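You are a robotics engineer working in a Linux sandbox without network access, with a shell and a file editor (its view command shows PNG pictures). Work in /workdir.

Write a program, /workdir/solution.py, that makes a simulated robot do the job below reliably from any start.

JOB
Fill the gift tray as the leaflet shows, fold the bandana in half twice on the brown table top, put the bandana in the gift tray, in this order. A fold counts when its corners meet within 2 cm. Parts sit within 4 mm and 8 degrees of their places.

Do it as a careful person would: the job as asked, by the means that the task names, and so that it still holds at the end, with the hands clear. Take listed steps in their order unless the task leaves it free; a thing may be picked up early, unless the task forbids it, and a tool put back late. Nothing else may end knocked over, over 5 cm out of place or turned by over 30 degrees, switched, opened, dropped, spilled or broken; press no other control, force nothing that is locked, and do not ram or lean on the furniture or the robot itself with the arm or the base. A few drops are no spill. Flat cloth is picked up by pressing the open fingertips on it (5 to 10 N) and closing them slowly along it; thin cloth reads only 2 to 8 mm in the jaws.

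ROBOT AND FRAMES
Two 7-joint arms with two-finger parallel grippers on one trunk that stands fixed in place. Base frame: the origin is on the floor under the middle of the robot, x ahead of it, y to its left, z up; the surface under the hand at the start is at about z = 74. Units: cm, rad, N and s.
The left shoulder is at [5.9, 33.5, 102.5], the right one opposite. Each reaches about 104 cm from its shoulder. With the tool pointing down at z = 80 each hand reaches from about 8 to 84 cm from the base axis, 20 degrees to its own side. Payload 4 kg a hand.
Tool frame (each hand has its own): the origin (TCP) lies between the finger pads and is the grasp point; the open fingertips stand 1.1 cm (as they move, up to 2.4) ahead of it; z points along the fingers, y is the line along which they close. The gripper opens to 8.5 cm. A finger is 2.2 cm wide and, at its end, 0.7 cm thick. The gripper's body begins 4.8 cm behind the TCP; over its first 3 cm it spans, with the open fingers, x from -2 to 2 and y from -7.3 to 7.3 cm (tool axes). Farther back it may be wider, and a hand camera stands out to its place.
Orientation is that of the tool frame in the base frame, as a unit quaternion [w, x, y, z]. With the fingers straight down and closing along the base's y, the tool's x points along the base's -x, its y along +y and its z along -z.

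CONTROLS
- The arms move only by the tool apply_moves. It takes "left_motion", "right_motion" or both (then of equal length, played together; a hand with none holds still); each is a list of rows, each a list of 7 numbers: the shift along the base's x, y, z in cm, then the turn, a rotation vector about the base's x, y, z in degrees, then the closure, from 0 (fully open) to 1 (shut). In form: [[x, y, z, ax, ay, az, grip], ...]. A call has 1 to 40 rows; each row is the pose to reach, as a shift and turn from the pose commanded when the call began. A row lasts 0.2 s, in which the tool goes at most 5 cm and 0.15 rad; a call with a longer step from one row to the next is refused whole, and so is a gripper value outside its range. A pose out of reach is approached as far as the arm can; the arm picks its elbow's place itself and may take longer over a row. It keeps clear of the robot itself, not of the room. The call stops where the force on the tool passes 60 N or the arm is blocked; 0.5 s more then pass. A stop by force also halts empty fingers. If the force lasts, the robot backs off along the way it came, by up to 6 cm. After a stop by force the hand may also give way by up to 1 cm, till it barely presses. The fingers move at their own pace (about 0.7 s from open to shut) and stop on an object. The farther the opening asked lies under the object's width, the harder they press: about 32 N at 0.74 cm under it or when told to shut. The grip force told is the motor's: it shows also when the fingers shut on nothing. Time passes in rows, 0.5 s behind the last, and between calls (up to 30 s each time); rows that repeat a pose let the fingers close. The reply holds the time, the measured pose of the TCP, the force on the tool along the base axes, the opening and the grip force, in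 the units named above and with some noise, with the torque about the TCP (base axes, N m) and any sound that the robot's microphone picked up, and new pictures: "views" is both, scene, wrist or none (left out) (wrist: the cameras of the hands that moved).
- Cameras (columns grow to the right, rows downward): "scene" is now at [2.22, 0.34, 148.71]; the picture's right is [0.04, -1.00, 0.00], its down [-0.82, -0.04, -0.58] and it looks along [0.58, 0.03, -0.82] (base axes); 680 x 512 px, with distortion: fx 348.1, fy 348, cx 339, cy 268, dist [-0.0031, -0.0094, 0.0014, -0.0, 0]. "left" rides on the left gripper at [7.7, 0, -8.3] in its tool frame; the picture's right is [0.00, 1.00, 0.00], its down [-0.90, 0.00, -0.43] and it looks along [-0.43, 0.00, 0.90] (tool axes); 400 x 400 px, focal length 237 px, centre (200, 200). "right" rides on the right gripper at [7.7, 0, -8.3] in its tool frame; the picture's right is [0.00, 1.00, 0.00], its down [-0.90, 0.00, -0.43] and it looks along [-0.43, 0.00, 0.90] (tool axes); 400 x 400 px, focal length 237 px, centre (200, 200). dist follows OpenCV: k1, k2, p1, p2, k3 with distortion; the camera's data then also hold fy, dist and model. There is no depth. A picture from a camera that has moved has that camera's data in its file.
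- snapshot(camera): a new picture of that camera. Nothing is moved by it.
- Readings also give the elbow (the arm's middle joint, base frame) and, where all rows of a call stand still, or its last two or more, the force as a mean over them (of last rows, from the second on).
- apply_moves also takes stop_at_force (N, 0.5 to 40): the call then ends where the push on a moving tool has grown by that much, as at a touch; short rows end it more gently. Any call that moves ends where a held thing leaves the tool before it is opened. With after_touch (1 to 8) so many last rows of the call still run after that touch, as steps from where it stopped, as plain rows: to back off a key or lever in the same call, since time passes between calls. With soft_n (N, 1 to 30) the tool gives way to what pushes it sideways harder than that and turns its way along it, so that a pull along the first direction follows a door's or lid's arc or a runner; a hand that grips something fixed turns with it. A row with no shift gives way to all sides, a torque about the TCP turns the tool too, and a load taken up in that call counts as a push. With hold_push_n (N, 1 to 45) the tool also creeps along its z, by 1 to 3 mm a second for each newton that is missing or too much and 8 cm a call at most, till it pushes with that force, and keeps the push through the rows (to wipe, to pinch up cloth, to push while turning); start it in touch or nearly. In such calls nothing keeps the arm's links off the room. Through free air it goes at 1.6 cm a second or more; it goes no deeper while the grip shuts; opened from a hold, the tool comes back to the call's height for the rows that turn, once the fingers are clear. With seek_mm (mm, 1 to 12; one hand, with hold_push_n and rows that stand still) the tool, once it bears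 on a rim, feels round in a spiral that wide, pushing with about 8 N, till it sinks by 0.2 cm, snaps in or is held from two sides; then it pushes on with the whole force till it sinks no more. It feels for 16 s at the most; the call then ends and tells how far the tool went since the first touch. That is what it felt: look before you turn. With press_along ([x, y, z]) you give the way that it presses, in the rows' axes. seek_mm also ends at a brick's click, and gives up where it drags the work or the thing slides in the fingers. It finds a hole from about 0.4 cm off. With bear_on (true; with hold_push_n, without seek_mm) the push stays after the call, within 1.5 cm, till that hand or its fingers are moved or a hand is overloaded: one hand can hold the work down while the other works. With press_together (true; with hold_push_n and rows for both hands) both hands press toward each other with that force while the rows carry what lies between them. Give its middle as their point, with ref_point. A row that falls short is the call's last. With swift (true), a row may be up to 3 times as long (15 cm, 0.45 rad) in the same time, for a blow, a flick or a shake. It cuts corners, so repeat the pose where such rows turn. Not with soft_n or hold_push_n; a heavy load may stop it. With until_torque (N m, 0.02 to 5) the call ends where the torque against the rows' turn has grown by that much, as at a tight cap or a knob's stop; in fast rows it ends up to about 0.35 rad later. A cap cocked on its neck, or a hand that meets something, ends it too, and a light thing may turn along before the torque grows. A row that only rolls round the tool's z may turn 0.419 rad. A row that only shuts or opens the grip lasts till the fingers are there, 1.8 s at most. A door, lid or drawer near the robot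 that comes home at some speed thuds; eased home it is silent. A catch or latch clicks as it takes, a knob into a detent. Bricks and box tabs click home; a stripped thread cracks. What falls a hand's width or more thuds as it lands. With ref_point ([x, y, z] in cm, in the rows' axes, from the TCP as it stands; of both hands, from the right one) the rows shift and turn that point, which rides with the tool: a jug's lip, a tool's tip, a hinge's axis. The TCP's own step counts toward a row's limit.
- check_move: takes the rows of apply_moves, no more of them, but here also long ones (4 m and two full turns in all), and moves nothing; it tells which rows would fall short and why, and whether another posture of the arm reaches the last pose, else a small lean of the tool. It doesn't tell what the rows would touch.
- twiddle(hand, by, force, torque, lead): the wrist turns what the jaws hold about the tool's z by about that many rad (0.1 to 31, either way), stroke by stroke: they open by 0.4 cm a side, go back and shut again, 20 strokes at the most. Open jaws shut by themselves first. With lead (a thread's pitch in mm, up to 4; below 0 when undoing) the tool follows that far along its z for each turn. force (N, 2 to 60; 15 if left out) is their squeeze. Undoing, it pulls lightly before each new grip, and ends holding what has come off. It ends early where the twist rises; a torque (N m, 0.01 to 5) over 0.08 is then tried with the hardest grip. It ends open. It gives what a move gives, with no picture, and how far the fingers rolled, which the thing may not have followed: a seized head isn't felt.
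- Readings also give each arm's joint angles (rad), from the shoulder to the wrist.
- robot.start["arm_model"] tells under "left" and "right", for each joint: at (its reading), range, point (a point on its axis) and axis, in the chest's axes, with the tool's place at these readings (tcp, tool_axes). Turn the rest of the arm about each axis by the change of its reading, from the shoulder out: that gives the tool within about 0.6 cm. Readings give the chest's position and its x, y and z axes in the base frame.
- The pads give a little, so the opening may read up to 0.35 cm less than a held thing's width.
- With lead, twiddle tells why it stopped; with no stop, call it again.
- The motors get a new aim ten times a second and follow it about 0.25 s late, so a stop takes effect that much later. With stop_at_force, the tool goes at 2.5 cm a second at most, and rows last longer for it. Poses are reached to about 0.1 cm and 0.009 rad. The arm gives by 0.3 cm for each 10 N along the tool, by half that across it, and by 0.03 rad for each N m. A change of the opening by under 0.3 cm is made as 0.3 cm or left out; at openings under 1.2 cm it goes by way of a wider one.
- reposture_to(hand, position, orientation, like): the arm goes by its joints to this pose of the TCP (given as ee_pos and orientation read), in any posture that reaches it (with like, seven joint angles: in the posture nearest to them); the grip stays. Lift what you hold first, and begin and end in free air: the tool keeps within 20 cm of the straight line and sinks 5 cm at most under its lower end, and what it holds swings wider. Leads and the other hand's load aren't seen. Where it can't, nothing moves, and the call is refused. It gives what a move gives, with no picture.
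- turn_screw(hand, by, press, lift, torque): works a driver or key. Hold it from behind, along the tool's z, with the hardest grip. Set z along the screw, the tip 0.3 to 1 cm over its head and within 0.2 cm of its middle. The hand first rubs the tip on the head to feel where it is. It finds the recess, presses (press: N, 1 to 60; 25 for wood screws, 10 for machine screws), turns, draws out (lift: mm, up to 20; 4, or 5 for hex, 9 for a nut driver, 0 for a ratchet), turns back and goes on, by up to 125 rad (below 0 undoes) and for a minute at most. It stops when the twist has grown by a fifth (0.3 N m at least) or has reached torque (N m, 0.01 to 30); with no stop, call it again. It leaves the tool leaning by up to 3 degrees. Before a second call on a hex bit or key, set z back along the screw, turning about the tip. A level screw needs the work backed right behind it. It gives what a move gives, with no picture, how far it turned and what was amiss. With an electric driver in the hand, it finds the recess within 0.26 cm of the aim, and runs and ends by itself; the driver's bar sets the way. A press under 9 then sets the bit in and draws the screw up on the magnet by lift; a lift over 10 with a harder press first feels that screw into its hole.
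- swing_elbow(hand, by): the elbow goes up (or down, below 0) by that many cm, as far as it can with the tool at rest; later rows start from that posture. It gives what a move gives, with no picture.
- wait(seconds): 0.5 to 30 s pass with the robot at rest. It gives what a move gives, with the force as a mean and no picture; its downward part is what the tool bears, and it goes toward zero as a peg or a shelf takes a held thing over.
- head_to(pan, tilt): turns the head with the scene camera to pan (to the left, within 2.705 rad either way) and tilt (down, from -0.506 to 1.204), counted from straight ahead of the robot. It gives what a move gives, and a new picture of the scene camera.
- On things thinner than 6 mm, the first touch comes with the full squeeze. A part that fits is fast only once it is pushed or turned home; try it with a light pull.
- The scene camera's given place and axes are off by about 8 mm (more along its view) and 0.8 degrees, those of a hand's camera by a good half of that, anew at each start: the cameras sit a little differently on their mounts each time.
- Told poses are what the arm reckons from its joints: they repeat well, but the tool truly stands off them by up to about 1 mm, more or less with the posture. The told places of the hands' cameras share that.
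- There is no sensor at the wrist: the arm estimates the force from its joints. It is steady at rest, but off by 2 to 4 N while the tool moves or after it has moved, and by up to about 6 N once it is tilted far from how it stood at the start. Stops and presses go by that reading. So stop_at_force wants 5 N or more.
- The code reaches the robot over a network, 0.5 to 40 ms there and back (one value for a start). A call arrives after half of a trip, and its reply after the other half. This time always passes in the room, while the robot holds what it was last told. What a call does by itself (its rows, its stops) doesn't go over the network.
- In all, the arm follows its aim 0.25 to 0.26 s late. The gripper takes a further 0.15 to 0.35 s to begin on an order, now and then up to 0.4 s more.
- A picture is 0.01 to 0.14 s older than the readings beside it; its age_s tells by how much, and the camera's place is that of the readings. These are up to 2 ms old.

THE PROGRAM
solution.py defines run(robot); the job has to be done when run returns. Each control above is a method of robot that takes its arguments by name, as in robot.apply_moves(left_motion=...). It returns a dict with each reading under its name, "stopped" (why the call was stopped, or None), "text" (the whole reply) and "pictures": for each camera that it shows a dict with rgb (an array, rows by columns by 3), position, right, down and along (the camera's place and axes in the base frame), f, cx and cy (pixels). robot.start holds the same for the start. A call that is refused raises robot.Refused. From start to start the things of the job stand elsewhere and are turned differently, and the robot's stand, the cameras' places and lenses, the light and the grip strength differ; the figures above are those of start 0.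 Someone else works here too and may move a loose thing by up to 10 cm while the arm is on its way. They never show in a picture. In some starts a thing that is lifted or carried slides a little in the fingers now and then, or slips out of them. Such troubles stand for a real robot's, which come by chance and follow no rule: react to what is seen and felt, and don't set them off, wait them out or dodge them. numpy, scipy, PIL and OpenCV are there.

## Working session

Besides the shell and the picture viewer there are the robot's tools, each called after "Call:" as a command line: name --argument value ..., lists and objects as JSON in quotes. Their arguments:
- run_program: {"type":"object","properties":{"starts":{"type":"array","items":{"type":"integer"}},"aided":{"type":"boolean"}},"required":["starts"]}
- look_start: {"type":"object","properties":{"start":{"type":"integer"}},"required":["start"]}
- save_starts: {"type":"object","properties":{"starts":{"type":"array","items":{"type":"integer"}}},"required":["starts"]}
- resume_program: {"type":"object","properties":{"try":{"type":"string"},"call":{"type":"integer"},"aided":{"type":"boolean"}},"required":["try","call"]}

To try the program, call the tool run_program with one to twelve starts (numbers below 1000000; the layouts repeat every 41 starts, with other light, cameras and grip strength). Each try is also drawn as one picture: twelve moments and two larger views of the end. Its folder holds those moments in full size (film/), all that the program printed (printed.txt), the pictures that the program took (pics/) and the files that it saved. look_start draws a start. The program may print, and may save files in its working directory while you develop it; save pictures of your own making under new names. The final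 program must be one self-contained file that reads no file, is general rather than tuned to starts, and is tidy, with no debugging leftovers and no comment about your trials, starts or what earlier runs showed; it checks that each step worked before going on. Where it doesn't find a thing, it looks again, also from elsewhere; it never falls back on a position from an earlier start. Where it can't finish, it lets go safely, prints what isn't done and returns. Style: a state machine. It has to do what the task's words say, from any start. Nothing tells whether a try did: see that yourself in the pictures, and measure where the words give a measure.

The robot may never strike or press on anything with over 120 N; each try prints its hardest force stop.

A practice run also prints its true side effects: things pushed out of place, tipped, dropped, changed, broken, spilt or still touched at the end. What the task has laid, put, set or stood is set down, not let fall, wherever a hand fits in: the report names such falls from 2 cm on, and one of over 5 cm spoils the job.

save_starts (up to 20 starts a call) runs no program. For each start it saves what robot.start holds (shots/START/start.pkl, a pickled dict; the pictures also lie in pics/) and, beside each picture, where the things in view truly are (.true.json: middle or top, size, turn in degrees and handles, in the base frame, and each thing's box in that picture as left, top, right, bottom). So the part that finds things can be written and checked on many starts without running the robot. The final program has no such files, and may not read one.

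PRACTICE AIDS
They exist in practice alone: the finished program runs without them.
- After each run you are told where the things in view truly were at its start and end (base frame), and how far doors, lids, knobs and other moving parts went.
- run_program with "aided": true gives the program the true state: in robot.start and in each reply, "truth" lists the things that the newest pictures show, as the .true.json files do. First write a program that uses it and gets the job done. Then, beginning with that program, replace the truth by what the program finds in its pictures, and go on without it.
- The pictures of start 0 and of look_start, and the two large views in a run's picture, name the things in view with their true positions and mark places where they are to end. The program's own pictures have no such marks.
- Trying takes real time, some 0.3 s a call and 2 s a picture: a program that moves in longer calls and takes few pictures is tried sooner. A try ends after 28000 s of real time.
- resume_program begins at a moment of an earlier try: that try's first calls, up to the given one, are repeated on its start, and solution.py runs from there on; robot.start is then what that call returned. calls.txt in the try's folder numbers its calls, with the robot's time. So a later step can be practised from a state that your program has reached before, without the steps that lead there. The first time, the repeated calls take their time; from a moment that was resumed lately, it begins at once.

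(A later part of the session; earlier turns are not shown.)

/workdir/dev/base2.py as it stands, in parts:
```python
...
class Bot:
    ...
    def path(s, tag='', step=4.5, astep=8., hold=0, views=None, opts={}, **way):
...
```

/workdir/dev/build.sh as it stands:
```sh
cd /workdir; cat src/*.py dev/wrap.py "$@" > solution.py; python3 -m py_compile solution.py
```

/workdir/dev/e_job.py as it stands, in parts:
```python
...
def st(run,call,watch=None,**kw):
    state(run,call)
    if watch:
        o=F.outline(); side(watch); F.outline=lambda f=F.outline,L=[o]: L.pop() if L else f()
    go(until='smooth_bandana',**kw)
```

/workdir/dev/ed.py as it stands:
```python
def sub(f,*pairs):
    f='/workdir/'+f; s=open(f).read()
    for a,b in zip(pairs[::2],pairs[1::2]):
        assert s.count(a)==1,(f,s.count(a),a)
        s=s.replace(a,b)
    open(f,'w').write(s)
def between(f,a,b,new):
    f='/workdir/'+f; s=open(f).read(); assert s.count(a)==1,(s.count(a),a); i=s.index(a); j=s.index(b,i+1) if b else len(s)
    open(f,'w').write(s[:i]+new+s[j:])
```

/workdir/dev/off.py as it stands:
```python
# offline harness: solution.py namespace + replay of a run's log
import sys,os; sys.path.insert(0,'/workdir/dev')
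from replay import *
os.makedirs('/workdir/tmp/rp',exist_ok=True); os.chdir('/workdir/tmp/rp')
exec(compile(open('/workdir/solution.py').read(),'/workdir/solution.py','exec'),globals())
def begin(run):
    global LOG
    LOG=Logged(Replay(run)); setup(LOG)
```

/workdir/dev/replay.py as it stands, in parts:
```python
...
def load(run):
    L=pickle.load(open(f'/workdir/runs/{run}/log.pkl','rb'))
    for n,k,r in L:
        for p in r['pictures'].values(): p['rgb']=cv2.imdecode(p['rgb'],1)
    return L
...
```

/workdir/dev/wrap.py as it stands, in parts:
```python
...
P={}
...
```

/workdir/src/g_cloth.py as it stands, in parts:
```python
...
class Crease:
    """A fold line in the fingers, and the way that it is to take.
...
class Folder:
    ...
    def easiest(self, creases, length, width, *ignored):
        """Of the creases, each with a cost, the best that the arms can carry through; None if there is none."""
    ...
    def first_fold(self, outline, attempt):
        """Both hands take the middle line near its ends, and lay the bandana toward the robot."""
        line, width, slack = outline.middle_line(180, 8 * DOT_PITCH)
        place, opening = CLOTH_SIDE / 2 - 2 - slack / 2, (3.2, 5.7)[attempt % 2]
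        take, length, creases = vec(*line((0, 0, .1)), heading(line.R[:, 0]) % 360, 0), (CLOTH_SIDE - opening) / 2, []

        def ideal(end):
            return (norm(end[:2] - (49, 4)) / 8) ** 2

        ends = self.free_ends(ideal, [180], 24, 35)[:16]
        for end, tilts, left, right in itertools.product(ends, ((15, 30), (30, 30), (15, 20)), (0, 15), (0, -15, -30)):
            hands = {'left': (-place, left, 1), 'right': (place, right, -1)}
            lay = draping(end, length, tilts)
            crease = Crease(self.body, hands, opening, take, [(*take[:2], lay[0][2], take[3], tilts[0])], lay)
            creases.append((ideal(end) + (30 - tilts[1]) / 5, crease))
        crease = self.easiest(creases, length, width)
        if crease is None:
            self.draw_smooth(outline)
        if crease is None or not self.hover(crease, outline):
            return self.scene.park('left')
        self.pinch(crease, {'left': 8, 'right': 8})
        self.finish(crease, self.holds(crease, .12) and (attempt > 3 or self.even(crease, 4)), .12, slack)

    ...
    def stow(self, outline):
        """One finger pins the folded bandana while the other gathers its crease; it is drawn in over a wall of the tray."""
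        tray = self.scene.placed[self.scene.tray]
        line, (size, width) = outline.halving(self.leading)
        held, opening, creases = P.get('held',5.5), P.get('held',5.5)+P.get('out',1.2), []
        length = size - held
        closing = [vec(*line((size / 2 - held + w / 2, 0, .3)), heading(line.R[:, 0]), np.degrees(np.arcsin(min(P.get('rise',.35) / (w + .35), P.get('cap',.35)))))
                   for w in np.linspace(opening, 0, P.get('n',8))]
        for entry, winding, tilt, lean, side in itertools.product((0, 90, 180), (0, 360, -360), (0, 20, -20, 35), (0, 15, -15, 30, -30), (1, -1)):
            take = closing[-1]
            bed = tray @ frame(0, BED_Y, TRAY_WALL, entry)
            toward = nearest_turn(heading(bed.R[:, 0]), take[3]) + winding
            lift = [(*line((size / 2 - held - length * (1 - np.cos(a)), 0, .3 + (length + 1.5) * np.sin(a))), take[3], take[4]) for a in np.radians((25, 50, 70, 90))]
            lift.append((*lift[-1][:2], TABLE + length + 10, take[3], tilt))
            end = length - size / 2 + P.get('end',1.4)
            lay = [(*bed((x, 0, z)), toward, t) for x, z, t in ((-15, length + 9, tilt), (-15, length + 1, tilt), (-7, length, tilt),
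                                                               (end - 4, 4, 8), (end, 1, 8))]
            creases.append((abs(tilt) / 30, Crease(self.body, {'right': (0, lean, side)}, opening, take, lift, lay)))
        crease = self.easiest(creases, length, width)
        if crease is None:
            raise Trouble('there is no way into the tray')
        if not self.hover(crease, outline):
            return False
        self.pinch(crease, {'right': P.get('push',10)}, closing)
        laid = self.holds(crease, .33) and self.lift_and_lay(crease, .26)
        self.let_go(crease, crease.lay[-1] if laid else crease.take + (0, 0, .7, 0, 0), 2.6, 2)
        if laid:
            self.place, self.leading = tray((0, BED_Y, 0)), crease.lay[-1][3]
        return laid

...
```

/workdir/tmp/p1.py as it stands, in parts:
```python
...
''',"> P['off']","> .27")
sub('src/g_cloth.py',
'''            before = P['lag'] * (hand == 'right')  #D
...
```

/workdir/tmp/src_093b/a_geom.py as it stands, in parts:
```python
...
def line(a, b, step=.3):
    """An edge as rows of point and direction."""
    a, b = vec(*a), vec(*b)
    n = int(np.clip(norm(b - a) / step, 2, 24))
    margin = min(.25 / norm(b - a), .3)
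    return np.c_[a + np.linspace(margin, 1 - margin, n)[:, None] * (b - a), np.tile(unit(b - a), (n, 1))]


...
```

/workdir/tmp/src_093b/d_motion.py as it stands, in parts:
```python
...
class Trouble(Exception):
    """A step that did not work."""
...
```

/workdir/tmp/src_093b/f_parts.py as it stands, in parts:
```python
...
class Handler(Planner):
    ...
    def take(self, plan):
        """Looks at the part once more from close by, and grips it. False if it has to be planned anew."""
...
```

Call:
resume_program --try "093_start55" --call 228 --aided true

```text
start 55: the program ran to its end; ended at 466 s after 22 calls; force stops 0; side effects: none; picture: runs/106_start55/film.png
truly, at the start (base frame, cm): gift tray middle [70.1, -54.0, 75.5], turned 91.0 degrees; divider bar middle [89.7, -17.2, 75.8], turned -89.0 degrees; velvet insert middle [72.8, -19.7, 77.3], turned -94.0 degrees; yellow miniature middle [51.4, -33.8, 76.5], turned -14.0 degrees; green miniature middle [69.7, -33.4, 76.5], turned 41.0 degrees; blue miniature middle [59.4, -13.3, 76.5], turned -1.0 degrees; pink miniature middle [63.3, -4.5, 76.5], turned 94.0 degrees; hand cream pot middle [62.8, -37.4, 75.6], turned -79.0 degrees; gold scarf ring middle [61.5, -29.9, 74.7], turned -162.0 degrees; silver scarf ring middle [60.5, -21.1, 74.7], turned 87.0 degrees; bandana middle [71.7, 18.8, 74.2], its own corners [[55.3, 34.8, 74.2], [55.2, 3.0, 74.1], [87.8, 2.0, 74.3], [88.4, 35.0, 74.1]], 94% lying open; brown table top top [85.5, -13.0, 74.0], turned -90.0 degrees; gift tray top [73.9, -53.9, 74.4], turned 91.0 degrees
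truly, at the end (base frame, cm): gift tray middle [69.6, -54.4, 75.5], turned 91.0 degrees; divider bar middle [62.8, -54.6, 76.2], turned -89.0 degrees; velvet insert middle [58.7, -54.6, 77.7], turned 91.0 degrees; yellow miniature middle [58.9, -62.8, 79.1], turned -89.0 degrees; blue miniature middle [58.7, -56.6, 79.1], turned -89.0 degrees; pink miniature middle [58.6, -53.5, 79.1], turned 91.0 degrees; hand cream pot middle [58.5, -49.9, 78.2], turned -77.0 degrees; gold scarf ring middle [58.5, -46.3, 78.9], turned -170.0 degrees; silver scarf ring middle [58.5, -46.3, 80.4], turned 79.0 degrees; bandana middle [73.6, -54.3, 75.1], its own corners [[82.0, -61.4, 74.7], [82.0, -61.6, 74.5], [82.8, -60.9, 74.5], [81.8, -61.7, 75.1]], 24% lying open; brown table top top [85.5, -13.0, 74.0], turned -90.0 degrees; gift tray top [73.4, -54.3, 74.4], turned 91.0 degrees
ok
! job st('093_start55',228,held=6.5,out=-.2,push=20,rise=0)
! seen2 1.5 al 0.5 0.2 -0.9 0.2 sd 0.4 0.2 -0.4 -0.1 top 76.0
! crease 6.8 [ 0 30  1] [ 62.75  11.31 -90.31] [  70.16  -54.5  -178.7 ]
! pinch at -10.8 -10.5 -9.5 -10.6 in -0.8 -0.7 -0.6 -0.8 tilt -0.06 w 0.86
! hang 2.6 al 0.1 -0.3 0.0 0.1 sd -0.2 -0.1 0.9 -0.7 z 0.3 -0.1 -1.1 1.0 top 96.6 0.43
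! laid 1.4 al -0.1 -0.2 0.7 -0.4 sd 0.0 -0.2 0.5 -0.3 top 79.1 0.4
! seen2 1.4 al -0.1 -0.2 0.7 -0.4 sd 0.0 -0.2 0.5 -0.3 top 78.1
! END divider -0.08 -0.13 -0.00 insert -0.01 0.04 -0.00 | cloth 1.4 at 0.0 -0.1 top 78.1 real 146
```

```bash
cd /workdir; cat > tmp/e1.py <<'EOF'
import sys; sys.path.insert(0,'dev')
from ed import *
sub('src/g_cloth.py',
"""            creases.append((abs(tilt) / 30, Crease(""","""            if P.get('low'):
                if abs(toward - take[3]) > 60: continue
                h, g = P['low']
                lift = [(*line((size / 2 - held + 2, 0, h)), take[3], P.get('t', 20))]
                lay = [(*bed((x, 0, z)), toward, t) for x, z, t in ((-26, h, P.get('t', 20)), (-16, h, P.get('t', 20)), (-12, g, P.get('t', 20)), (-8, g, P.get('t', 20)), (end - 4, 4, 8), (end, 1, 8))]
            creases.append((abs(tilt) / 30, Crease(""",
"""        crease = self.easiest(creases, length, width)
        if crease is None:
            raise Trouble('there is no way into the tray')""","""        crease = self.easiest(creases, *((0, 0) if P.get('low') else (length, width)))
        if crease is None:
            raise Trouble('there is no way into the tray')""")
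EOF
python3 tmp/e1.py; sh dev/build.sh dev/e_job.py; cat > tmp/queue.txt <<'EOF'
st('093_start55',228,held=5.5,out=-.2,push=20,rise=0,low=(4.5,7))
st('093_start55',228,low=(4.5,7))
st('093_start55',228,held=4.5,out=1.2,push=20,rise=0,low=(4.5,7))
EOF
```

```text
(no output)
```

Call:
resume_program --try "093_start55" --call 228 --aided true

```text
start 55: the program ran to its end; ended at 474 s after 29 calls; force stops 0; side effects: none; picture: runs/107_start55/film.png
truly, at the start (base frame, cm): gift tray middle [70.1, -54.0, 75.5], turned 91.0 degrees; divider bar middle [89.7, -17.2, 75.8], turned -89.0 degrees; velvet insert middle [72.8, -19.7, 77.3], turned -94.0 degrees; yellow miniature middle [51.4, -33.8, 76.5], turned -14.0 degrees; green miniature middle [69.7, -33.4, 76.5], turned 41.0 degrees; blue miniature middle [59.4, -13.3, 76.5], turned -1.0 degrees; pink miniature middle [63.3, -4.5, 76.5], turned 94.0 degrees; hand cream pot middle [62.8, -37.4, 75.6], turned -79.0 degrees; gold scarf ring middle [61.5, -29.9, 74.7], turned -162.0 degrees; silver scarf ring middle [60.5, -21.1, 74.7], turned 87.0 degrees; bandana middle [71.7, 18.8, 74.2], its own corners [[55.3, 34.8, 74.2], [55.2, 3.0, 74.1], [87.8, 2.0, 74.3], [88.4, 35.0, 74.1]], 94% lying open; brown table top top [85.5, -13.0, 74.0], turned -90.0 degrees; gift tray top [73.9, -53.9, 74.4], turned 91.0 degrees
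truly, at the end (base frame, cm): gift tray middle [69.6, -54.4, 75.5], turned 91.0 degrees; divider bar middle [62.8, -54.6, 76.2], turned -89.0 degrees; velvet insert middle [58.7, -54.6, 77.7], turned 91.0 degrees; yellow miniature middle [58.9, -62.8, 79.1], turned -89.0 degrees; green miniature middle [58.8, -59.8, 79.1], turned -89.0 degrees; blue miniature middle [58.7, -56.6, 79.1], turned -89.0 degrees; pink miniature middle [58.6, -53.5, 79.1], turned 91.0 degrees; hand cream pot middle [58.5, -49.9, 78.2], turned -77.0 degrees; gold scarf ring middle [58.5, -46.3, 78.9], turned -170.0 degrees; silver scarf ring middle [58.5, -46.3, 80.4], turned 79.0 degrees; bandana middle [73.5, -54.0, 75.0], its own corners [[80.5, -45.5, 74.7], [80.9, -45.8, 74.7], [81.3, -45.4, 74.5], [80.8, -45.6, 75.0]], 25% lying open; brown table top top [85.5, -13.0, 74.0], turned -90.0 degrees; gift tray top [73.4, -54.3, 74.4], turned 91.0 degrees
ok
! job st('093_start55',228,held=5.5,out=-.2,push=20,rise=0,low=(4.5,7))
! seen2 1.5 al 0.5 0.2 -0.9 0.2 sd 0.4 0.2 -0.4 -0.1 top 76.0
! stow_bandana None there is no way into the tray
! seen2 1.5 al 0.5 0.2 -0.9 0.2 sd 0.4 0.2 -0.4 -0.1 top 76.0
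! crease 1.3 [ 0 15 -1] [ 62.63  10.37 -90.39] [ 73.63 -58.81 -88.7 ]
! pinch at -11.8 -11.5 -10.5 -11.6 in -0.6 -0.5 -0.5 -0.7 tilt -0.03 w 0.43
! hang 1.1 al 0.3 -0.1 -0.5 0.2 sd 0.3 0.1 -0.5 0.0 top 81.7 0.43
! laid 0.8 al 0.1 -0.3 0.2 -0.0 sd 0.4 -0.0 -0.4 0.1 top 78.5 0.43
! seen2 0.8 al 0.1 -0.2 0.2 -0.0 sd 0.4 -0.0 -0.4 0.1 top 77.6
! END divider -0.08 -0.13 -0.00 insert -0.01 0.04 -0.00 | cloth 0.8 at 0.3 -0.0 top 77.6 real 141
```

Call:
resume_program --try "093_start55" --call 228 --aided true

```text
start 55: the program ran to its end; ended at 481 s after 35 calls; force stops 0; side effects: none; picture: runs/108_start55/film.png
truly, at the start (base frame, cm): gift tray middle [70.1, -54.0, 75.5], turned 91.0 degrees; divider bar middle [89.7, -17.2, 75.8], turned -89.0 degrees; velvet insert middle [72.8, -19.7, 77.3], turned -94.0 degrees; yellow miniature middle [51.4, -33.8, 76.5], turned -14.0 degrees; green miniature middle [69.7, -33.4, 76.5], turned 41.0 degrees; blue miniature middle [59.4, -13.3, 76.5], turned -1.0 degrees; pink miniature middle [63.3, -4.5, 76.5], turned 94.0 degrees; hand cream pot middle [62.8, -37.4, 75.6], turned -79.0 degrees; gold scarf ring middle [61.5, -29.9, 74.7], turned -162.0 degrees; silver scarf ring middle [60.5, -21.1, 74.7], turned 87.0 degrees; bandana middle [71.7, 18.8, 74.2], its own corners [[55.3, 34.8, 74.2], [55.2, 3.0, 74.1], [87.8, 2.0, 74.3], [88.4, 35.0, 74.1]], 94% lying open; brown table top top [85.5, -13.0, 74.0], turned -90.0 degrees; gift tray top [73.9, -53.9, 74.4], turned 91.0 degrees
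truly, at the end (base frame, cm): gift tray middle [69.6, -54.4, 75.5], turned 91.0 degrees; divider bar middle [62.8, -54.6, 76.2], turned -89.0 degrees; velvet insert middle [58.7, -54.6, 77.7], turned 91.0 degrees; yellow miniature middle [58.9, -62.8, 79.1], turned -89.0 degrees; green miniature middle [58.8, -59.8, 79.1], turned -89.0 degrees; blue miniature middle [58.7, -56.6, 79.1], turned -89.0 degrees; pink miniature middle [58.6, -53.5, 79.1], turned 91.0 degrees; hand cream pot middle [58.5, -49.9, 78.2], turned -77.0 degrees; gold scarf ring middle [58.5, -46.3, 78.9], turned -170.0 degrees; silver scarf ring middle [58.5, -46.3, 80.4], turned 79.0 degrees; bandana middle [73.9, -53.7, 74.9], its own corners [[81.0, -45.4, 74.8], [81.3, -45.3, 74.7], [81.6, -44.8, 74.5], [81.3, -45.5, 75.0]], 25% lying open; brown table top top [85.5, -13.0, 74.0], turned -90.0 degrees; gift tray top [73.4, -54.3, 74.4], turned 91.0 degrees
ok
! job st('093_start55',228,low=(4.5,7))
! seen2 1.5 al 0.5 0.2 -0.9 0.2 sd 0.4 0.2 -0.4 -0.1 top 76.0
! crease 1.3 [ 0 15 -1] [ 62.77  10.26 -90.6 ] [ 73.64 -58.83 -88.7 ]
! stow_bandana None row 1 steps farther than a row can; nothing moved
! seen2 1.5 al 0.5 0.2 -0.9 0.2 sd 0.4 0.2 -0.4 -0.1 top 76.0
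! crease 1.3 [ 0 15 -1] [ 62.66  10.42 -90.87] [ 73.62 -58.74 -88.69]
! pinch at -11.8 -11.5 -10.5 -11.6 in -1.5 -1.8 -1.7 -1.5 tilt -19.03 w 0.4
! hang 1.0 al 0.2 0.2 -0.3 -0.1 sd 0.4 -0.0 -0.4 0.0 top 81.4 0.4
! laid 1.0 al -0.2 0.0 0.5 -0.3 sd 0.3 0.0 -0.3 0.0 top 78.0 0.4
! seen2 0.9 al -0.1 -0.0 0.4 -0.2 sd 0.3 0.0 -0.3 0.0 top 77.7
! END divider -0.08 -0.13 -0.00 insert -0.01 0.04 -0.00 | cloth 0.9 at 0.6 -0.4 top 77.7 real 136
```

Call:
resume_program --try "093_start55" --call 228 --aided true

```text
start 55: the program ran to its end; ended at 478 s after 31 calls; force stops 0; side effects: none; picture: runs/109_start55/film.png
truly, at the start (base frame, cm): gift tray middle [70.1, -54.0, 75.5], turned 91.0 degrees; divider bar middle [89.7, -17.2, 75.8], turned -89.0 degrees; velvet insert middle [72.8, -19.7, 77.3], turned -94.0 degrees; yellow miniature middle [51.4, -33.8, 76.5], turned -14.0 degrees; green miniature middle [69.7, -33.4, 76.5], turned 41.0 degrees; blue miniature middle [59.4, -13.3, 76.5], turned -1.0 degrees; pink miniature middle [63.3, -4.5, 76.5], turned 94.0 degrees; hand cream pot middle [62.8, -37.4, 75.6], turned -79.0 degrees; gold scarf ring middle [61.5, -29.9, 74.7], turned -162.0 degrees; silver scarf ring middle [60.5, -21.1, 74.7], turned 87.0 degrees; bandana middle [71.7, 18.8, 74.2], its own corners [[55.3, 34.8, 74.2], [55.2, 3.0, 74.1], [87.8, 2.0, 74.3], [88.4, 35.0, 74.1]], 94% lying open; brown table top top [85.5, -13.0, 74.0], turned -90.0 degrees; gift tray top [73.9, -53.9, 74.4], turned 91.0 degrees
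truly, at the end (base frame, cm): gift tray middle [69.6, -54.4, 75.5], turned 91.0 degrees; divider bar middle [62.8, -54.6, 76.2], turned -89.0 degrees; velvet insert middle [58.7, -54.6, 77.7], turned 91.0 degrees; yellow miniature middle [58.9, -62.8, 79.1], turned -89.0 degrees; green miniature middle [58.8, -59.8, 79.1], turned -89.0 degrees; blue miniature middle [58.7, -56.6, 79.1], turned -89.0 degrees; pink miniature middle [58.6, -53.5, 79.1], turned 91.0 degrees; hand cream pot middle [58.5, -49.9, 78.2], turned -77.0 degrees; gold scarf ring middle [58.5, -46.3, 78.9], turned -170.0 degrees; silver scarf ring middle [58.5, -46.3, 80.4], turned 79.0 degrees; bandana middle [73.1, -55.0, 74.9], its own corners [[79.2, -45.7, 74.8], [79.7, -45.8, 74.6], [80.1, -46.0, 74.5], [79.5, -45.8, 75.0]], 25% lying open; brown table top top [85.5, -13.0, 74.0], turned -90.0 degrees; gift tray top [73.4, -54.3, 74.4], turned 91.0 degrees
ok
! job st('093_start55',228,held=4.5,out=1.2,push=20,rise=0,low=(4.5,7))
! seen2 1.5 al 0.5 0.2 -0.9 0.2 sd 0.4 0.2 -0.4 -0.1 top 76.0
! stow_bandana None there is no way into the tray
! seen2 1.5 al 0.5 0.2 -0.9 0.2 sd 0.4 0.2 -0.4 -0.1 top 76.0
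! crease 1.3 [ 0 15 -1] [ 62.62   9.38 -90.69] [ 73.65 -59.79 -88.69]
! pinch at -12.8 -12.5 -11.5 -12.6 in -0.7 -0.7 -0.7 -0.7 tilt -0.12 w 0.47
! hang 1.6 al 0.3 0.1 -0.7 0.2 sd 0.5 0.1 -0.7 0.0 top 82.1 0.47
! laid 1.0 al 0.1 0.0 -0.2 0.0 sd 0.4 -0.1 -0.5 0.1 top 79.0 0.47
! seen2 1.0 al 0.1 0.0 -0.2 0.0 sd 0.4 -0.1 -0.5 0.1 top 77.2
! END divider -0.08 -0.13 -0.00 insert -0.01 0.04 -0.00 | cloth 1.0 at -0.7 0.4 top 77.2 real 160
```

```bash
cd /workdir; grep -B6 -A22 'steps farther' runs/108_start55/calls.log | head -40 | cut -c1-170; cat dev/kin.py; python3 - <<'EOF'
import json,glob,os
rows=[]
for s in range(41):
    f=glob.glob(f'/workdir/shots/{s}/pics/*scene*.true.json')+glob.glob(f'/workdir/shots/{s}/*scene*.true.json')
    if not f: continue
    T={t['name']+('T' if 'top' in t else ''):t for t in json.load(open(f[0]))} if isinstance(json.load(open(f[0])),list) else json.load(open(f[0]))
    if s==0: print(T)
    break
EOF
```

```text
! crease 1.3 [ 0 15 -1] [ 62.77  10.26 -90.6 ] [ 73.64 -58.83 -88.7 ]
6 apply t431.3 r13  r[9] [62.3   9.69 81.11] F[1.0, -0.3, -2.0] w6.77 g0.1 q[ 1.3 -1.2 -3. ] 
7 snaps t0.0 r14 camera=right 
  unmoved 3152 0.9563181742638425
8 apply t432.4 r16  r[3] [62.32  8.14 79.03] F[1.4, 0.7, -1.6] w6.77 g0.1 q[ 1.4 -1.3 -3.1] 
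9 snaps t0.0 r16 camera=right 
stow_bandana: row 1 steps farther than a row can; nothing moved
! stow_bandana None row 1 steps farther than a row can; nothing moved
Traceback (most recent call last):
  File "solution.py", line 1904, in run
    state = state() if self.attempt < MOST_ATTEMPTS else self.give_up()
            ~~~~~^^
  File "solution.py", line 2021, in stow_bandana
    self.stowed = self.folder.stow(self.outline)
                  ~~~~~~~~~~~~~~~~^^^^^^^^^^^^^^
  File "solution.py", line 1849, in stow
    self.pinch(crease, {'right': P.get('push',10)}, closing)
    ~~~~~~~~~~^^^^^^^^^^^^^^^^^^^^^^^^^^^^^^^^^^^^^^^^^^^^^^
  File "solution.py", line 1695, in pinch
    self.knead(crease, pushes, closing, np.linspace(crease.opening, 0, len(closing)))
    ~~~~~~~~~~^^^^^^^^^^^^^^^^^^^^^^^^^^^^^^^^^^^^^^^^^^^^^^^^^^^^^^^^^^^^^^^^^^^^^^^
  File "solution.py", line 1688, in knead
    self.body.send(rows, {})
    ~~~~~~~~~~~~~~^^^^^^^^^^
  File "solution.py", line 718, in send
    self.reading = self.robot.apply_moves(**self.motions(rows), **options)
                   ~~~~~~~~~~~~~~~~~~~~~~^^^^^^^^^^^^^^^^^^^^^^^^^^^^^^^^^
  File "solution.py", line 2084, in call
    rep=getattr(s.r,name)(**kw); s.keep(name,kw,rep); s.n+=1
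Refused: row 1 steps farther than a row can; nothing moved
STATE recover None 0
10 apply t434.8 r20  l[1] [ 26.    67.97 100.01] F[0.8, 0.3, -0.3] w2.45 g0.0 q[0.8 1.2 0.3] r[1] [62.26  8.11 78.98] F[0.5, 0.8, -1.9] w2.45 g0.0 q[ 1.4 -1.3 -3.1] 
11 repos t435.5 r21 hand=left [-0.43  0.33  0.84  1.71 -0.26  1.22  0.3 ] 
12 apply t436.2 r23  r[5] [62.26  8.14 79.71] F[0.4, 0.5, -2.4] w2.45 g0.1 q[ 1.4 -1.3 -3.1] 
13 repos t448.9 r35 hand=right[-0.42  0.33  0.85  1.72 -0.26  1.21  0.29] 
# kinematic dry run of the cloth steps on all saved layouts
import sys,glob,json,io,contextlib; sys.path.insert(0,'/workdir/dev')
from off import *
class Fake:
    def __init__(s,st): s.start=st; s.r=dict(st); s.arms={h:Arm(st,h) for h in HANDS}
    def set(s,h,tool,q):
        x,y,z,w=Rotation.from_matrix(tool.R).as_quat(); s.r={**s.r,h+'_ee_pos':tool.p,h+'_orientation':[w,x,y,z],h+'_joint angles':q,'stopped':None}
    def tool(s,h): w,x,y,z=s.r[h+'_orientation']; return Frame(s.r[h+'_ee_pos'],Rotation.from_quat([x,y,z,w]).as_matrix())
    def walk(s,h,rows):
        t=s.tool(h); ss=[Stance.of(t,0,0)]
        for r in rows: ss.append(Stance.of(Frame(t.p+r[:3],turn(r[3:6])@t.R),ss[-1].yaw,0))
        return ss[-1].tool,s.arms[h].follow(s.r[h+'_joint angles'],ss)
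    def apply_moves(s,**kw):
        for h in HANDS:
            if h+'_motion' in kw:
                t,q=s.walk(h,kw[h+'_motion'])
                if q is None: print('! short',h,t.p); q=s.r[h+'_joint angles']
                s.set(h,t,q); s.r[h+'_gripper_width']=max(8.5*(1-kw[h+'_motion'][-1][6]),.4)
        return s.r
    def check_move(s,**kw): return dict(text='every row is in reach' if all(s.walk(k[:-7],v)[1] is not None for k,v in kw.items()) else 'no')
    def reposture_to(s,hand,position,orientation,like):
        q=np.array([-.42,.34,.85,1.71,-.27,1.22,.3]) if hand=='left' else QR; p,R,_=s.arms[hand].forward(q); s.set(hand,Frame(p,R),q); return s.r
QR=[r for n,k,r in load('085_start6') if n=='reposture_to' and k['hand']=='right'][0]['right_joint angles']; QR=np.array(QR)
class Sq(Outline):
    def __init__(s,fr,a,b): s.corners=fr([(-a/2,-b/2,0),(a/2,-b/2,0),(a/2,b/2,0),(-a/2,b/2,0)]); s.middle=fr.p
    def middle_line(s,t,span): l,size=s.halving(t); return l,size[1],0
    def unmoved_in(s,v): return True
import off; off.probe=off.moved=lambda *a:None; off.symmetry=lambda *a:1
def trial(s):
    st=pickle.load(open(f'/workdir/shots/{s}/start.pkl','rb')); T=json.load(open(glob.glob(f'/workdir/shots/{s}/pics/*scene*.true.json')[0])); T=T if isinstance(T,list) else T['things']
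    tb=[t for t in T if 'table' in t['name']][0]; tb=tb.get('top') or tb['centre']
    T={t['name']:t for t in T if 'top' not in t}; c=np.array(T['bandana']['own_corners']); body=Body(Fake(st)); sc=Scene(body); body.view=lambda n:None
    if 'gift tray' not in T: return print('! no tray')
    t=T['gift tray']; sc.placed[sc.tray]=frame(*t['centre'][:2],TABLE,t['yaw']); l=T.get('leaflet',dict(centre=[tb[0]+18,tb[1]-22],yaw=-90)); sc.placed[sc.leaflet]=frame(l['centre'][0]-9.7,l['centre'][1],TABLE,l['yaw'])@Frame(R=turn((-27,0,0)))
    sc.cloth_middle=at_height(c.mean(0),TABLE); pts=np.vstack([c[:,:2],sc.placed[sc.tray](sc.tray.points)[:,:2],(l['centre'][0]-9.7,c.mean(0)[1]),sc.placed[sc.leaflet](sc.leaflet.points)[:,:2]]+[u['centre'][:2] for n,u in T.items() if n in NM and n!='leaflet' and 'centre' in u])
    sc.table=np.array([pts.min(0),pts.max(0)])
    for n in PARTS: h=sc.things[SEATS[n].host]; sc.placed[sc.things[n]]=sc.placed[h]@SEATS[n].pose; sc.hosts[sc.things[n]]=h
    sh=Handler(body,sc).tray_shift()
    if sh is not None: sc.put(sc.tray,sc.placed[sc.tray].shifted(sh))
    sc.park(*HANDS); F=Folder(body,sc)
    def look():
        yaw=nearest_turn(F.leading-body.arms['right'].bearing(F.place),180,180 if F.folds==1 else 90); sc.look(at_height(F.place,TABLE),(44,24,24)[F.folds],yaw)
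    o=Sq(frame(*sc.cloth_middle,heading(c[1]-c[0])),33,33); look(); spins=[]; pr=F.press
    F.press=lambda p,f,sh,sp:(spins.append(sp),pr(p,f,sh,sp))[1]
    F.draw_smooth(o)
    for k in range(3):
        o=Sq(frame(*F.place[:2],TABLE,heading(o.corners[1]-o.corners[0])+spins[-1]),33,33); look()
        F.first_fold(o,0)
        if F.folds: break
    else: return print('! FAIL 1')
    look(); F.second_fold(Sq(frame(*(F.place-1.5*towards(F.leading)),F.leading),16.3,33),0)
    look(); F.stow(Sq(frame(*(F.place-1.5*towards(F.leading)),F.leading),16.3,16.5))
for s in (map(int,sys.argv[1:]) if sys.argv[1:] else range(40)):
    b=io.StringIO(); t0=time.time()
    with contextlib.redirect_stdout(b):
        try: trial(s)
        except Trouble as e: print('! TROUBLE',e)
    import re
    print(s,'%.0fs'%(time.time()-t0),re.sub(r' +',' ',re.sub(r'(\.\d*)','',' '.join(l[2:] for l in b.getvalue().split('\n') if l.startswith('!') and 'mirror' not in l))).replace('[ ','[').replace(' ]',']').replace('crease','|'),flush=True)
{'time_s': 0.0, 'things': [{'name': 'gift tray', 'centre': [55.1, -31.2, 75.5], 'size': [21.8, 28.4, 3.0], 'yaw': 78.0, 'tilt': 0, 'foot_top_z': [74.0, 77.0], 'box': [423, 222, 523, 335]}, {'name': 'divider bar', 'centre': [66.0, -1.5, 75.8], 'size': [20.9, 1.2, 3.6], 'yaw': -90.0, 'tilt': 0, 'foot_top_z': [74.0, 77.6], 'box': [317, 230, 396, 243]}, {'name': 'velvet insert', 'centre': [52.6, -9.8, 77.3], 'size': [20.0, 5.6, 6.6], 'yaw': -174.0, 'tilt': 0, 'foot_top_z': [74.0, 80.6], 'box': [372, 242, 409, 318]}, {'name': 'yellow miniature', 'centre': [70.9, -9.4, 76.5], 'size': [2.4, 1.6, 5.0], 'yaw': -170.0, 'tilt': 0, 'foot_top_z': [74.0, 79.0], 'box': [380, 214, 389, 232]}, {'name': 'green miniature', 'centre': [49.9, -1.0, 76.5], 'size': [2.4, 1.6, 5.0], 'yaw':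 21.0, 'tilt': 0, 'foot_top_z': [74.0, 79.0], 'box': [349, 277, 358, 295]}, {'name': 'blue miniature', 'centre': [43.3, -1.8, 76.5], 'size': [2.4, 1.6, 5.0], 'yaw': 80.0, 'tilt': 0, 'foot_top_z': [74.0, 79.0], 'box': [350, 301, 362, 318]}, {'name': 'pink miniature', 'centre': [62.0, 2.0, 76.5], 'size': [2.4, 1.6, 5.0], 'yaw': 62.0, 'tilt': 0, 'foot_top_z': [74.0, 79.0], 'box': [337, 238, 348, 255]}, {'name': 'hand cream pot', 'centre': [51.4, 8.2, 75.6], 'size': [3.2, 3.2, 3.3], 'yaw': 172.0, 'tilt': 0, 'foot_top_z': [74.0, 77.3], 'box': [309, 271, 322, 290]}, {'name': 'gold scarf ring', 'centre': [35.7, -11.8, 74.7], 'size': [2.6, 2.6, 1.5], 'yaw': -62.0, 'tilt': 0, 'foot_top_z': [74.0, 75.5], 'box': [395, 338, 407, 351]}, {'name': 'silver scarf ring', 'centre': [42.2, 9.1, 74.7], 'size': [2.6, 2.6, 1.5], 'yaw': 12.0, 'tilt': 0, 'foot_top_z': [74.0, 75.5], 'box': [304, 309, 316, 322]}, {'name': 'bandana', 'centre': [56.4, 33.0, 74.2], 'corners': [[38.9, 47.7, 74.2], [41.2, 16.0, 74.1], [73.7, 17.4, 74.3], [71.8, 50.4, 74.1]], 'top_z': 76.0, 'own_corners': [[38.9, 47.7, 74.2], [41.2, 16.0, 74.1], [73.7, 17.4, 74.3], [71.8, 50.4, 74.1]], 'lies_open': 0.94, 'box': [144, 217, 290, 324]}, {'name': 'brown table top', 'top': [70.5, 2.0, 74.0], 'size': [143.0, 73.0], 'yaw': -90.0}, {'name': 'gift tray', 'top': [58.9, -32.0, 74.4], 'size': [20.8, 19.8], 'yaw': 78.0}]}
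```

```bash
cd /workdir; ls runs/093_start57; cat runs/093_start57/printed.txt | head -5 | cut -c1-200; grep -h '! shift' runs/*/calls.log | tr '\n' ' '; grep -l '! shift' runs/*/calls.log | tr '\n' ' '; python3 - <<'EOF'
import json,glob,os,numpy as np
print()
for s in range(41):
    f=glob.glob(f'/workdir/shots/{s}/pics/*scene*.true.json')
    if not f: continue
    T={t['name']+('T' if 'top' in t else ''):t for t in json.load(open(f[0]))['things']}
    tb=T['brown table topT']; t=T.get('gift tray'); l=T.get('leaflet')
    if not t: print(s,'no tray'); continue
    E=tb['top'][0]-36.5
    print(s,'E %.0f yc %.0f'%(E,tb['top'][1]),tb['size'],'tray %.0f %.0f (E+%.0f, %.0f) yaw %.0f'%(*t['centre'][:2],t['centre'][0]-E,t['centre'][1]-tb['top'][1],t['yaw']), ('leaf E+%.0f %.0f'%(l['centre'][0]-9.7-E,l['centre'][1]-tb['top'][1]) if l else ''))
EOF
```

```text
calls.log
calls.txt
film
film.png
log.pkl
pics
printed.txt
solution.py
states.pkl
ok
  5.86] -89 [0.25 0.21]
! seen0 pairs 32.8(0.5 -32.8 -0.1) 32.8(32.8 0.8 -0.1) top 75.4 0.0
! crease 2.5 [-14.52   0.     1.  ] [14.52  0.   -1.  ] [ 63.39   7.04 181.12] [ 54.   4. 180.]
! pinch at 16.2 16.3 -16.6 -16.6 in 1.3 1.3 1.4 1.3 tilt 0.32 w 0.23 0.29
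! shift [-15.76   2.78   0.  ] ! shift [-15.   0.   0.] ! shift [-10.34   3.76   0.  ] ! shift [-7.  0.  0.] ! shift [-15.   0.   0.] runs/017_start17/calls.log runs/017_start25/calls.log runs/093_start48/calls.log runs/093_start57/calls.log runs/093_start66/calls.log 
0 E 34 yc 2 [143.0, 73.0] tray 55 -31 (E+21, -33) yaw 78 
1 E 34 yc -8 [143.0, 73.0] tray 57 -46 (E+23, -38) yaw 7 leaf E+43 -36
2 E 39 yc 2 [143.0, 73.0] tray 58 -39 (E+19, -41) yaw 36 
3 E 34 yc -13 [143.0, 73.0] tray 54 -55 (E+20, -42) yaw 113 
4 E 29 yc -3 [143.0, 73.0] tray 54 -40 (E+25, -37) yaw -77 
5 E 39 yc 2 [143.0, 73.0] tray 58 -39 (E+19, -41) yaw -174 
6 E 34 yc -3 [143.0, 73.0] tray 47 -37 (E+13, -34) yaw -1 
7 E 44 yc -3 [143.0, 73.0] tray 72 -43 (E+28, -40) yaw -87 
8 E 34 yc -8 [143.0, 73.0] tray 58 -49 (E+24, -41) yaw 6 leaf E+43 -29
9 E 29 yc -8 [143.0, 73.0] tray 52 -42 (E+22, -34) yaw 81 
10 E 44 yc -3 [143.0, 73.0] tray 60 -48 (E+16, -45) yaw 161 
11 E 34 yc -3 [143.0, 73.0] tray 59 -44 (E+25, -41) yaw -61 leaf E+49 -16
12 E 34 yc 2 [143.0, 73.0] tray 58 -38 (E+24, -40) yaw -55 leaf E+47 -26
13 E 34 yc 2 [143.0, 73.0] tray 53 -39 (E+19, -41) yaw 172 leaf E+42 -35
14 E 49 yc -13 [143.0, 73.0] tray 70 -54 (E+21, -41) yaw 91 
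15 E 34 yc -8 [143.0, 73.0] tray 62 -49 (E+28, -41) yaw -25 
16 E 44 yc -13 [143.0, 73.0] tray 68 -52 (E+24, -39) yaw 162 
17 E 44 yc -18 [143.0, 73.0] tray 71 -57 (E+27, -39) yaw -89 
18 E 34 yc -18 [143.0, 73.0] tray 56 -56 (E+22, -38) yaw -116 
19 E 34 yc -8 [143.0, 73.0] tray 61 -50 (E+27, -42) yaw 160 
20 E 29 yc -3 [143.0, 73.0] tray 51 -42 (E+22, -39) yaw 1 
21 E 39 yc -13 [143.0, 73.0] tray 61 -56 (E+22, -43) yaw -19 
22 E 39 yc -13 [143.0, 73.0] tray 55 -49 (E+16, -36) yaw -91 leaf E+44 -34
23 E 29 yc -13 [143.0, 73.0] tray 53 -51 (E+24, -38) yaw -112 leaf E+48 -31
24 E 44 yc 2 [143.0, 73.0] tray 66 -37 (E+22, -39) yaw -18 
25 E 49 yc -13 [143.0, 73.0] tray 72 -51 (E+23, -38) yaw -75 
26 E 39 yc -13 [143.0, 73.0] tray 64 -50 (E+25, -36) yaw 10 
27 E 39 yc -18 [143.0, 73.0] tray 64 -61 (E+24, -43) yaw 166 
28 E 34 yc -18 [143.0, 73.0] tray 61 -59 (E+27, -41) yaw 15 
29 E 44 yc -13 [143.0, 73.0] tray 70 -56 (E+26, -43) yaw -68 
30 E 34 yc -13 [143.0, 73.0] tray 54 -52 (E+20, -39) yaw -103 
31 E 29 yc 2 [143.0, 73.0] tray 55 -30 (E+26, -32) yaw 80 
32 E 39 yc -8 [143.0, 73.0] tray 65 -45 (E+26, -37) yaw -168 
33 E 39 yc -8 [143.0, 73.0] tray 66 -54 (E+26, -46) yaw 138 
34 E 34 yc -13 [143.0, 73.0] tray 56 -54 (E+22, -41) yaw -54 
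35 E 29 yc -13 [143.0, 73.0] tray 49 -46 (E+20, -33) yaw -88 leaf E+46 -34
36 E 29 yc -3 [143.0, 73.0] tray 56 -39 (E+27, -36) yaw -1 leaf E+49 -31
37 E 34 yc -18 [143.0, 73.0] tray 54 -58 (E+20, -40) yaw -106 
38 E 34 yc -3 [143.0, 73.0] tray 50 -47 (E+16, -44) yaw -162 leaf E+43 -20
39 E 34 yc -3 [143.0, 73.0] tray 58 -42 (E+24, -39) yaw 151 leaf E+43 -34
```

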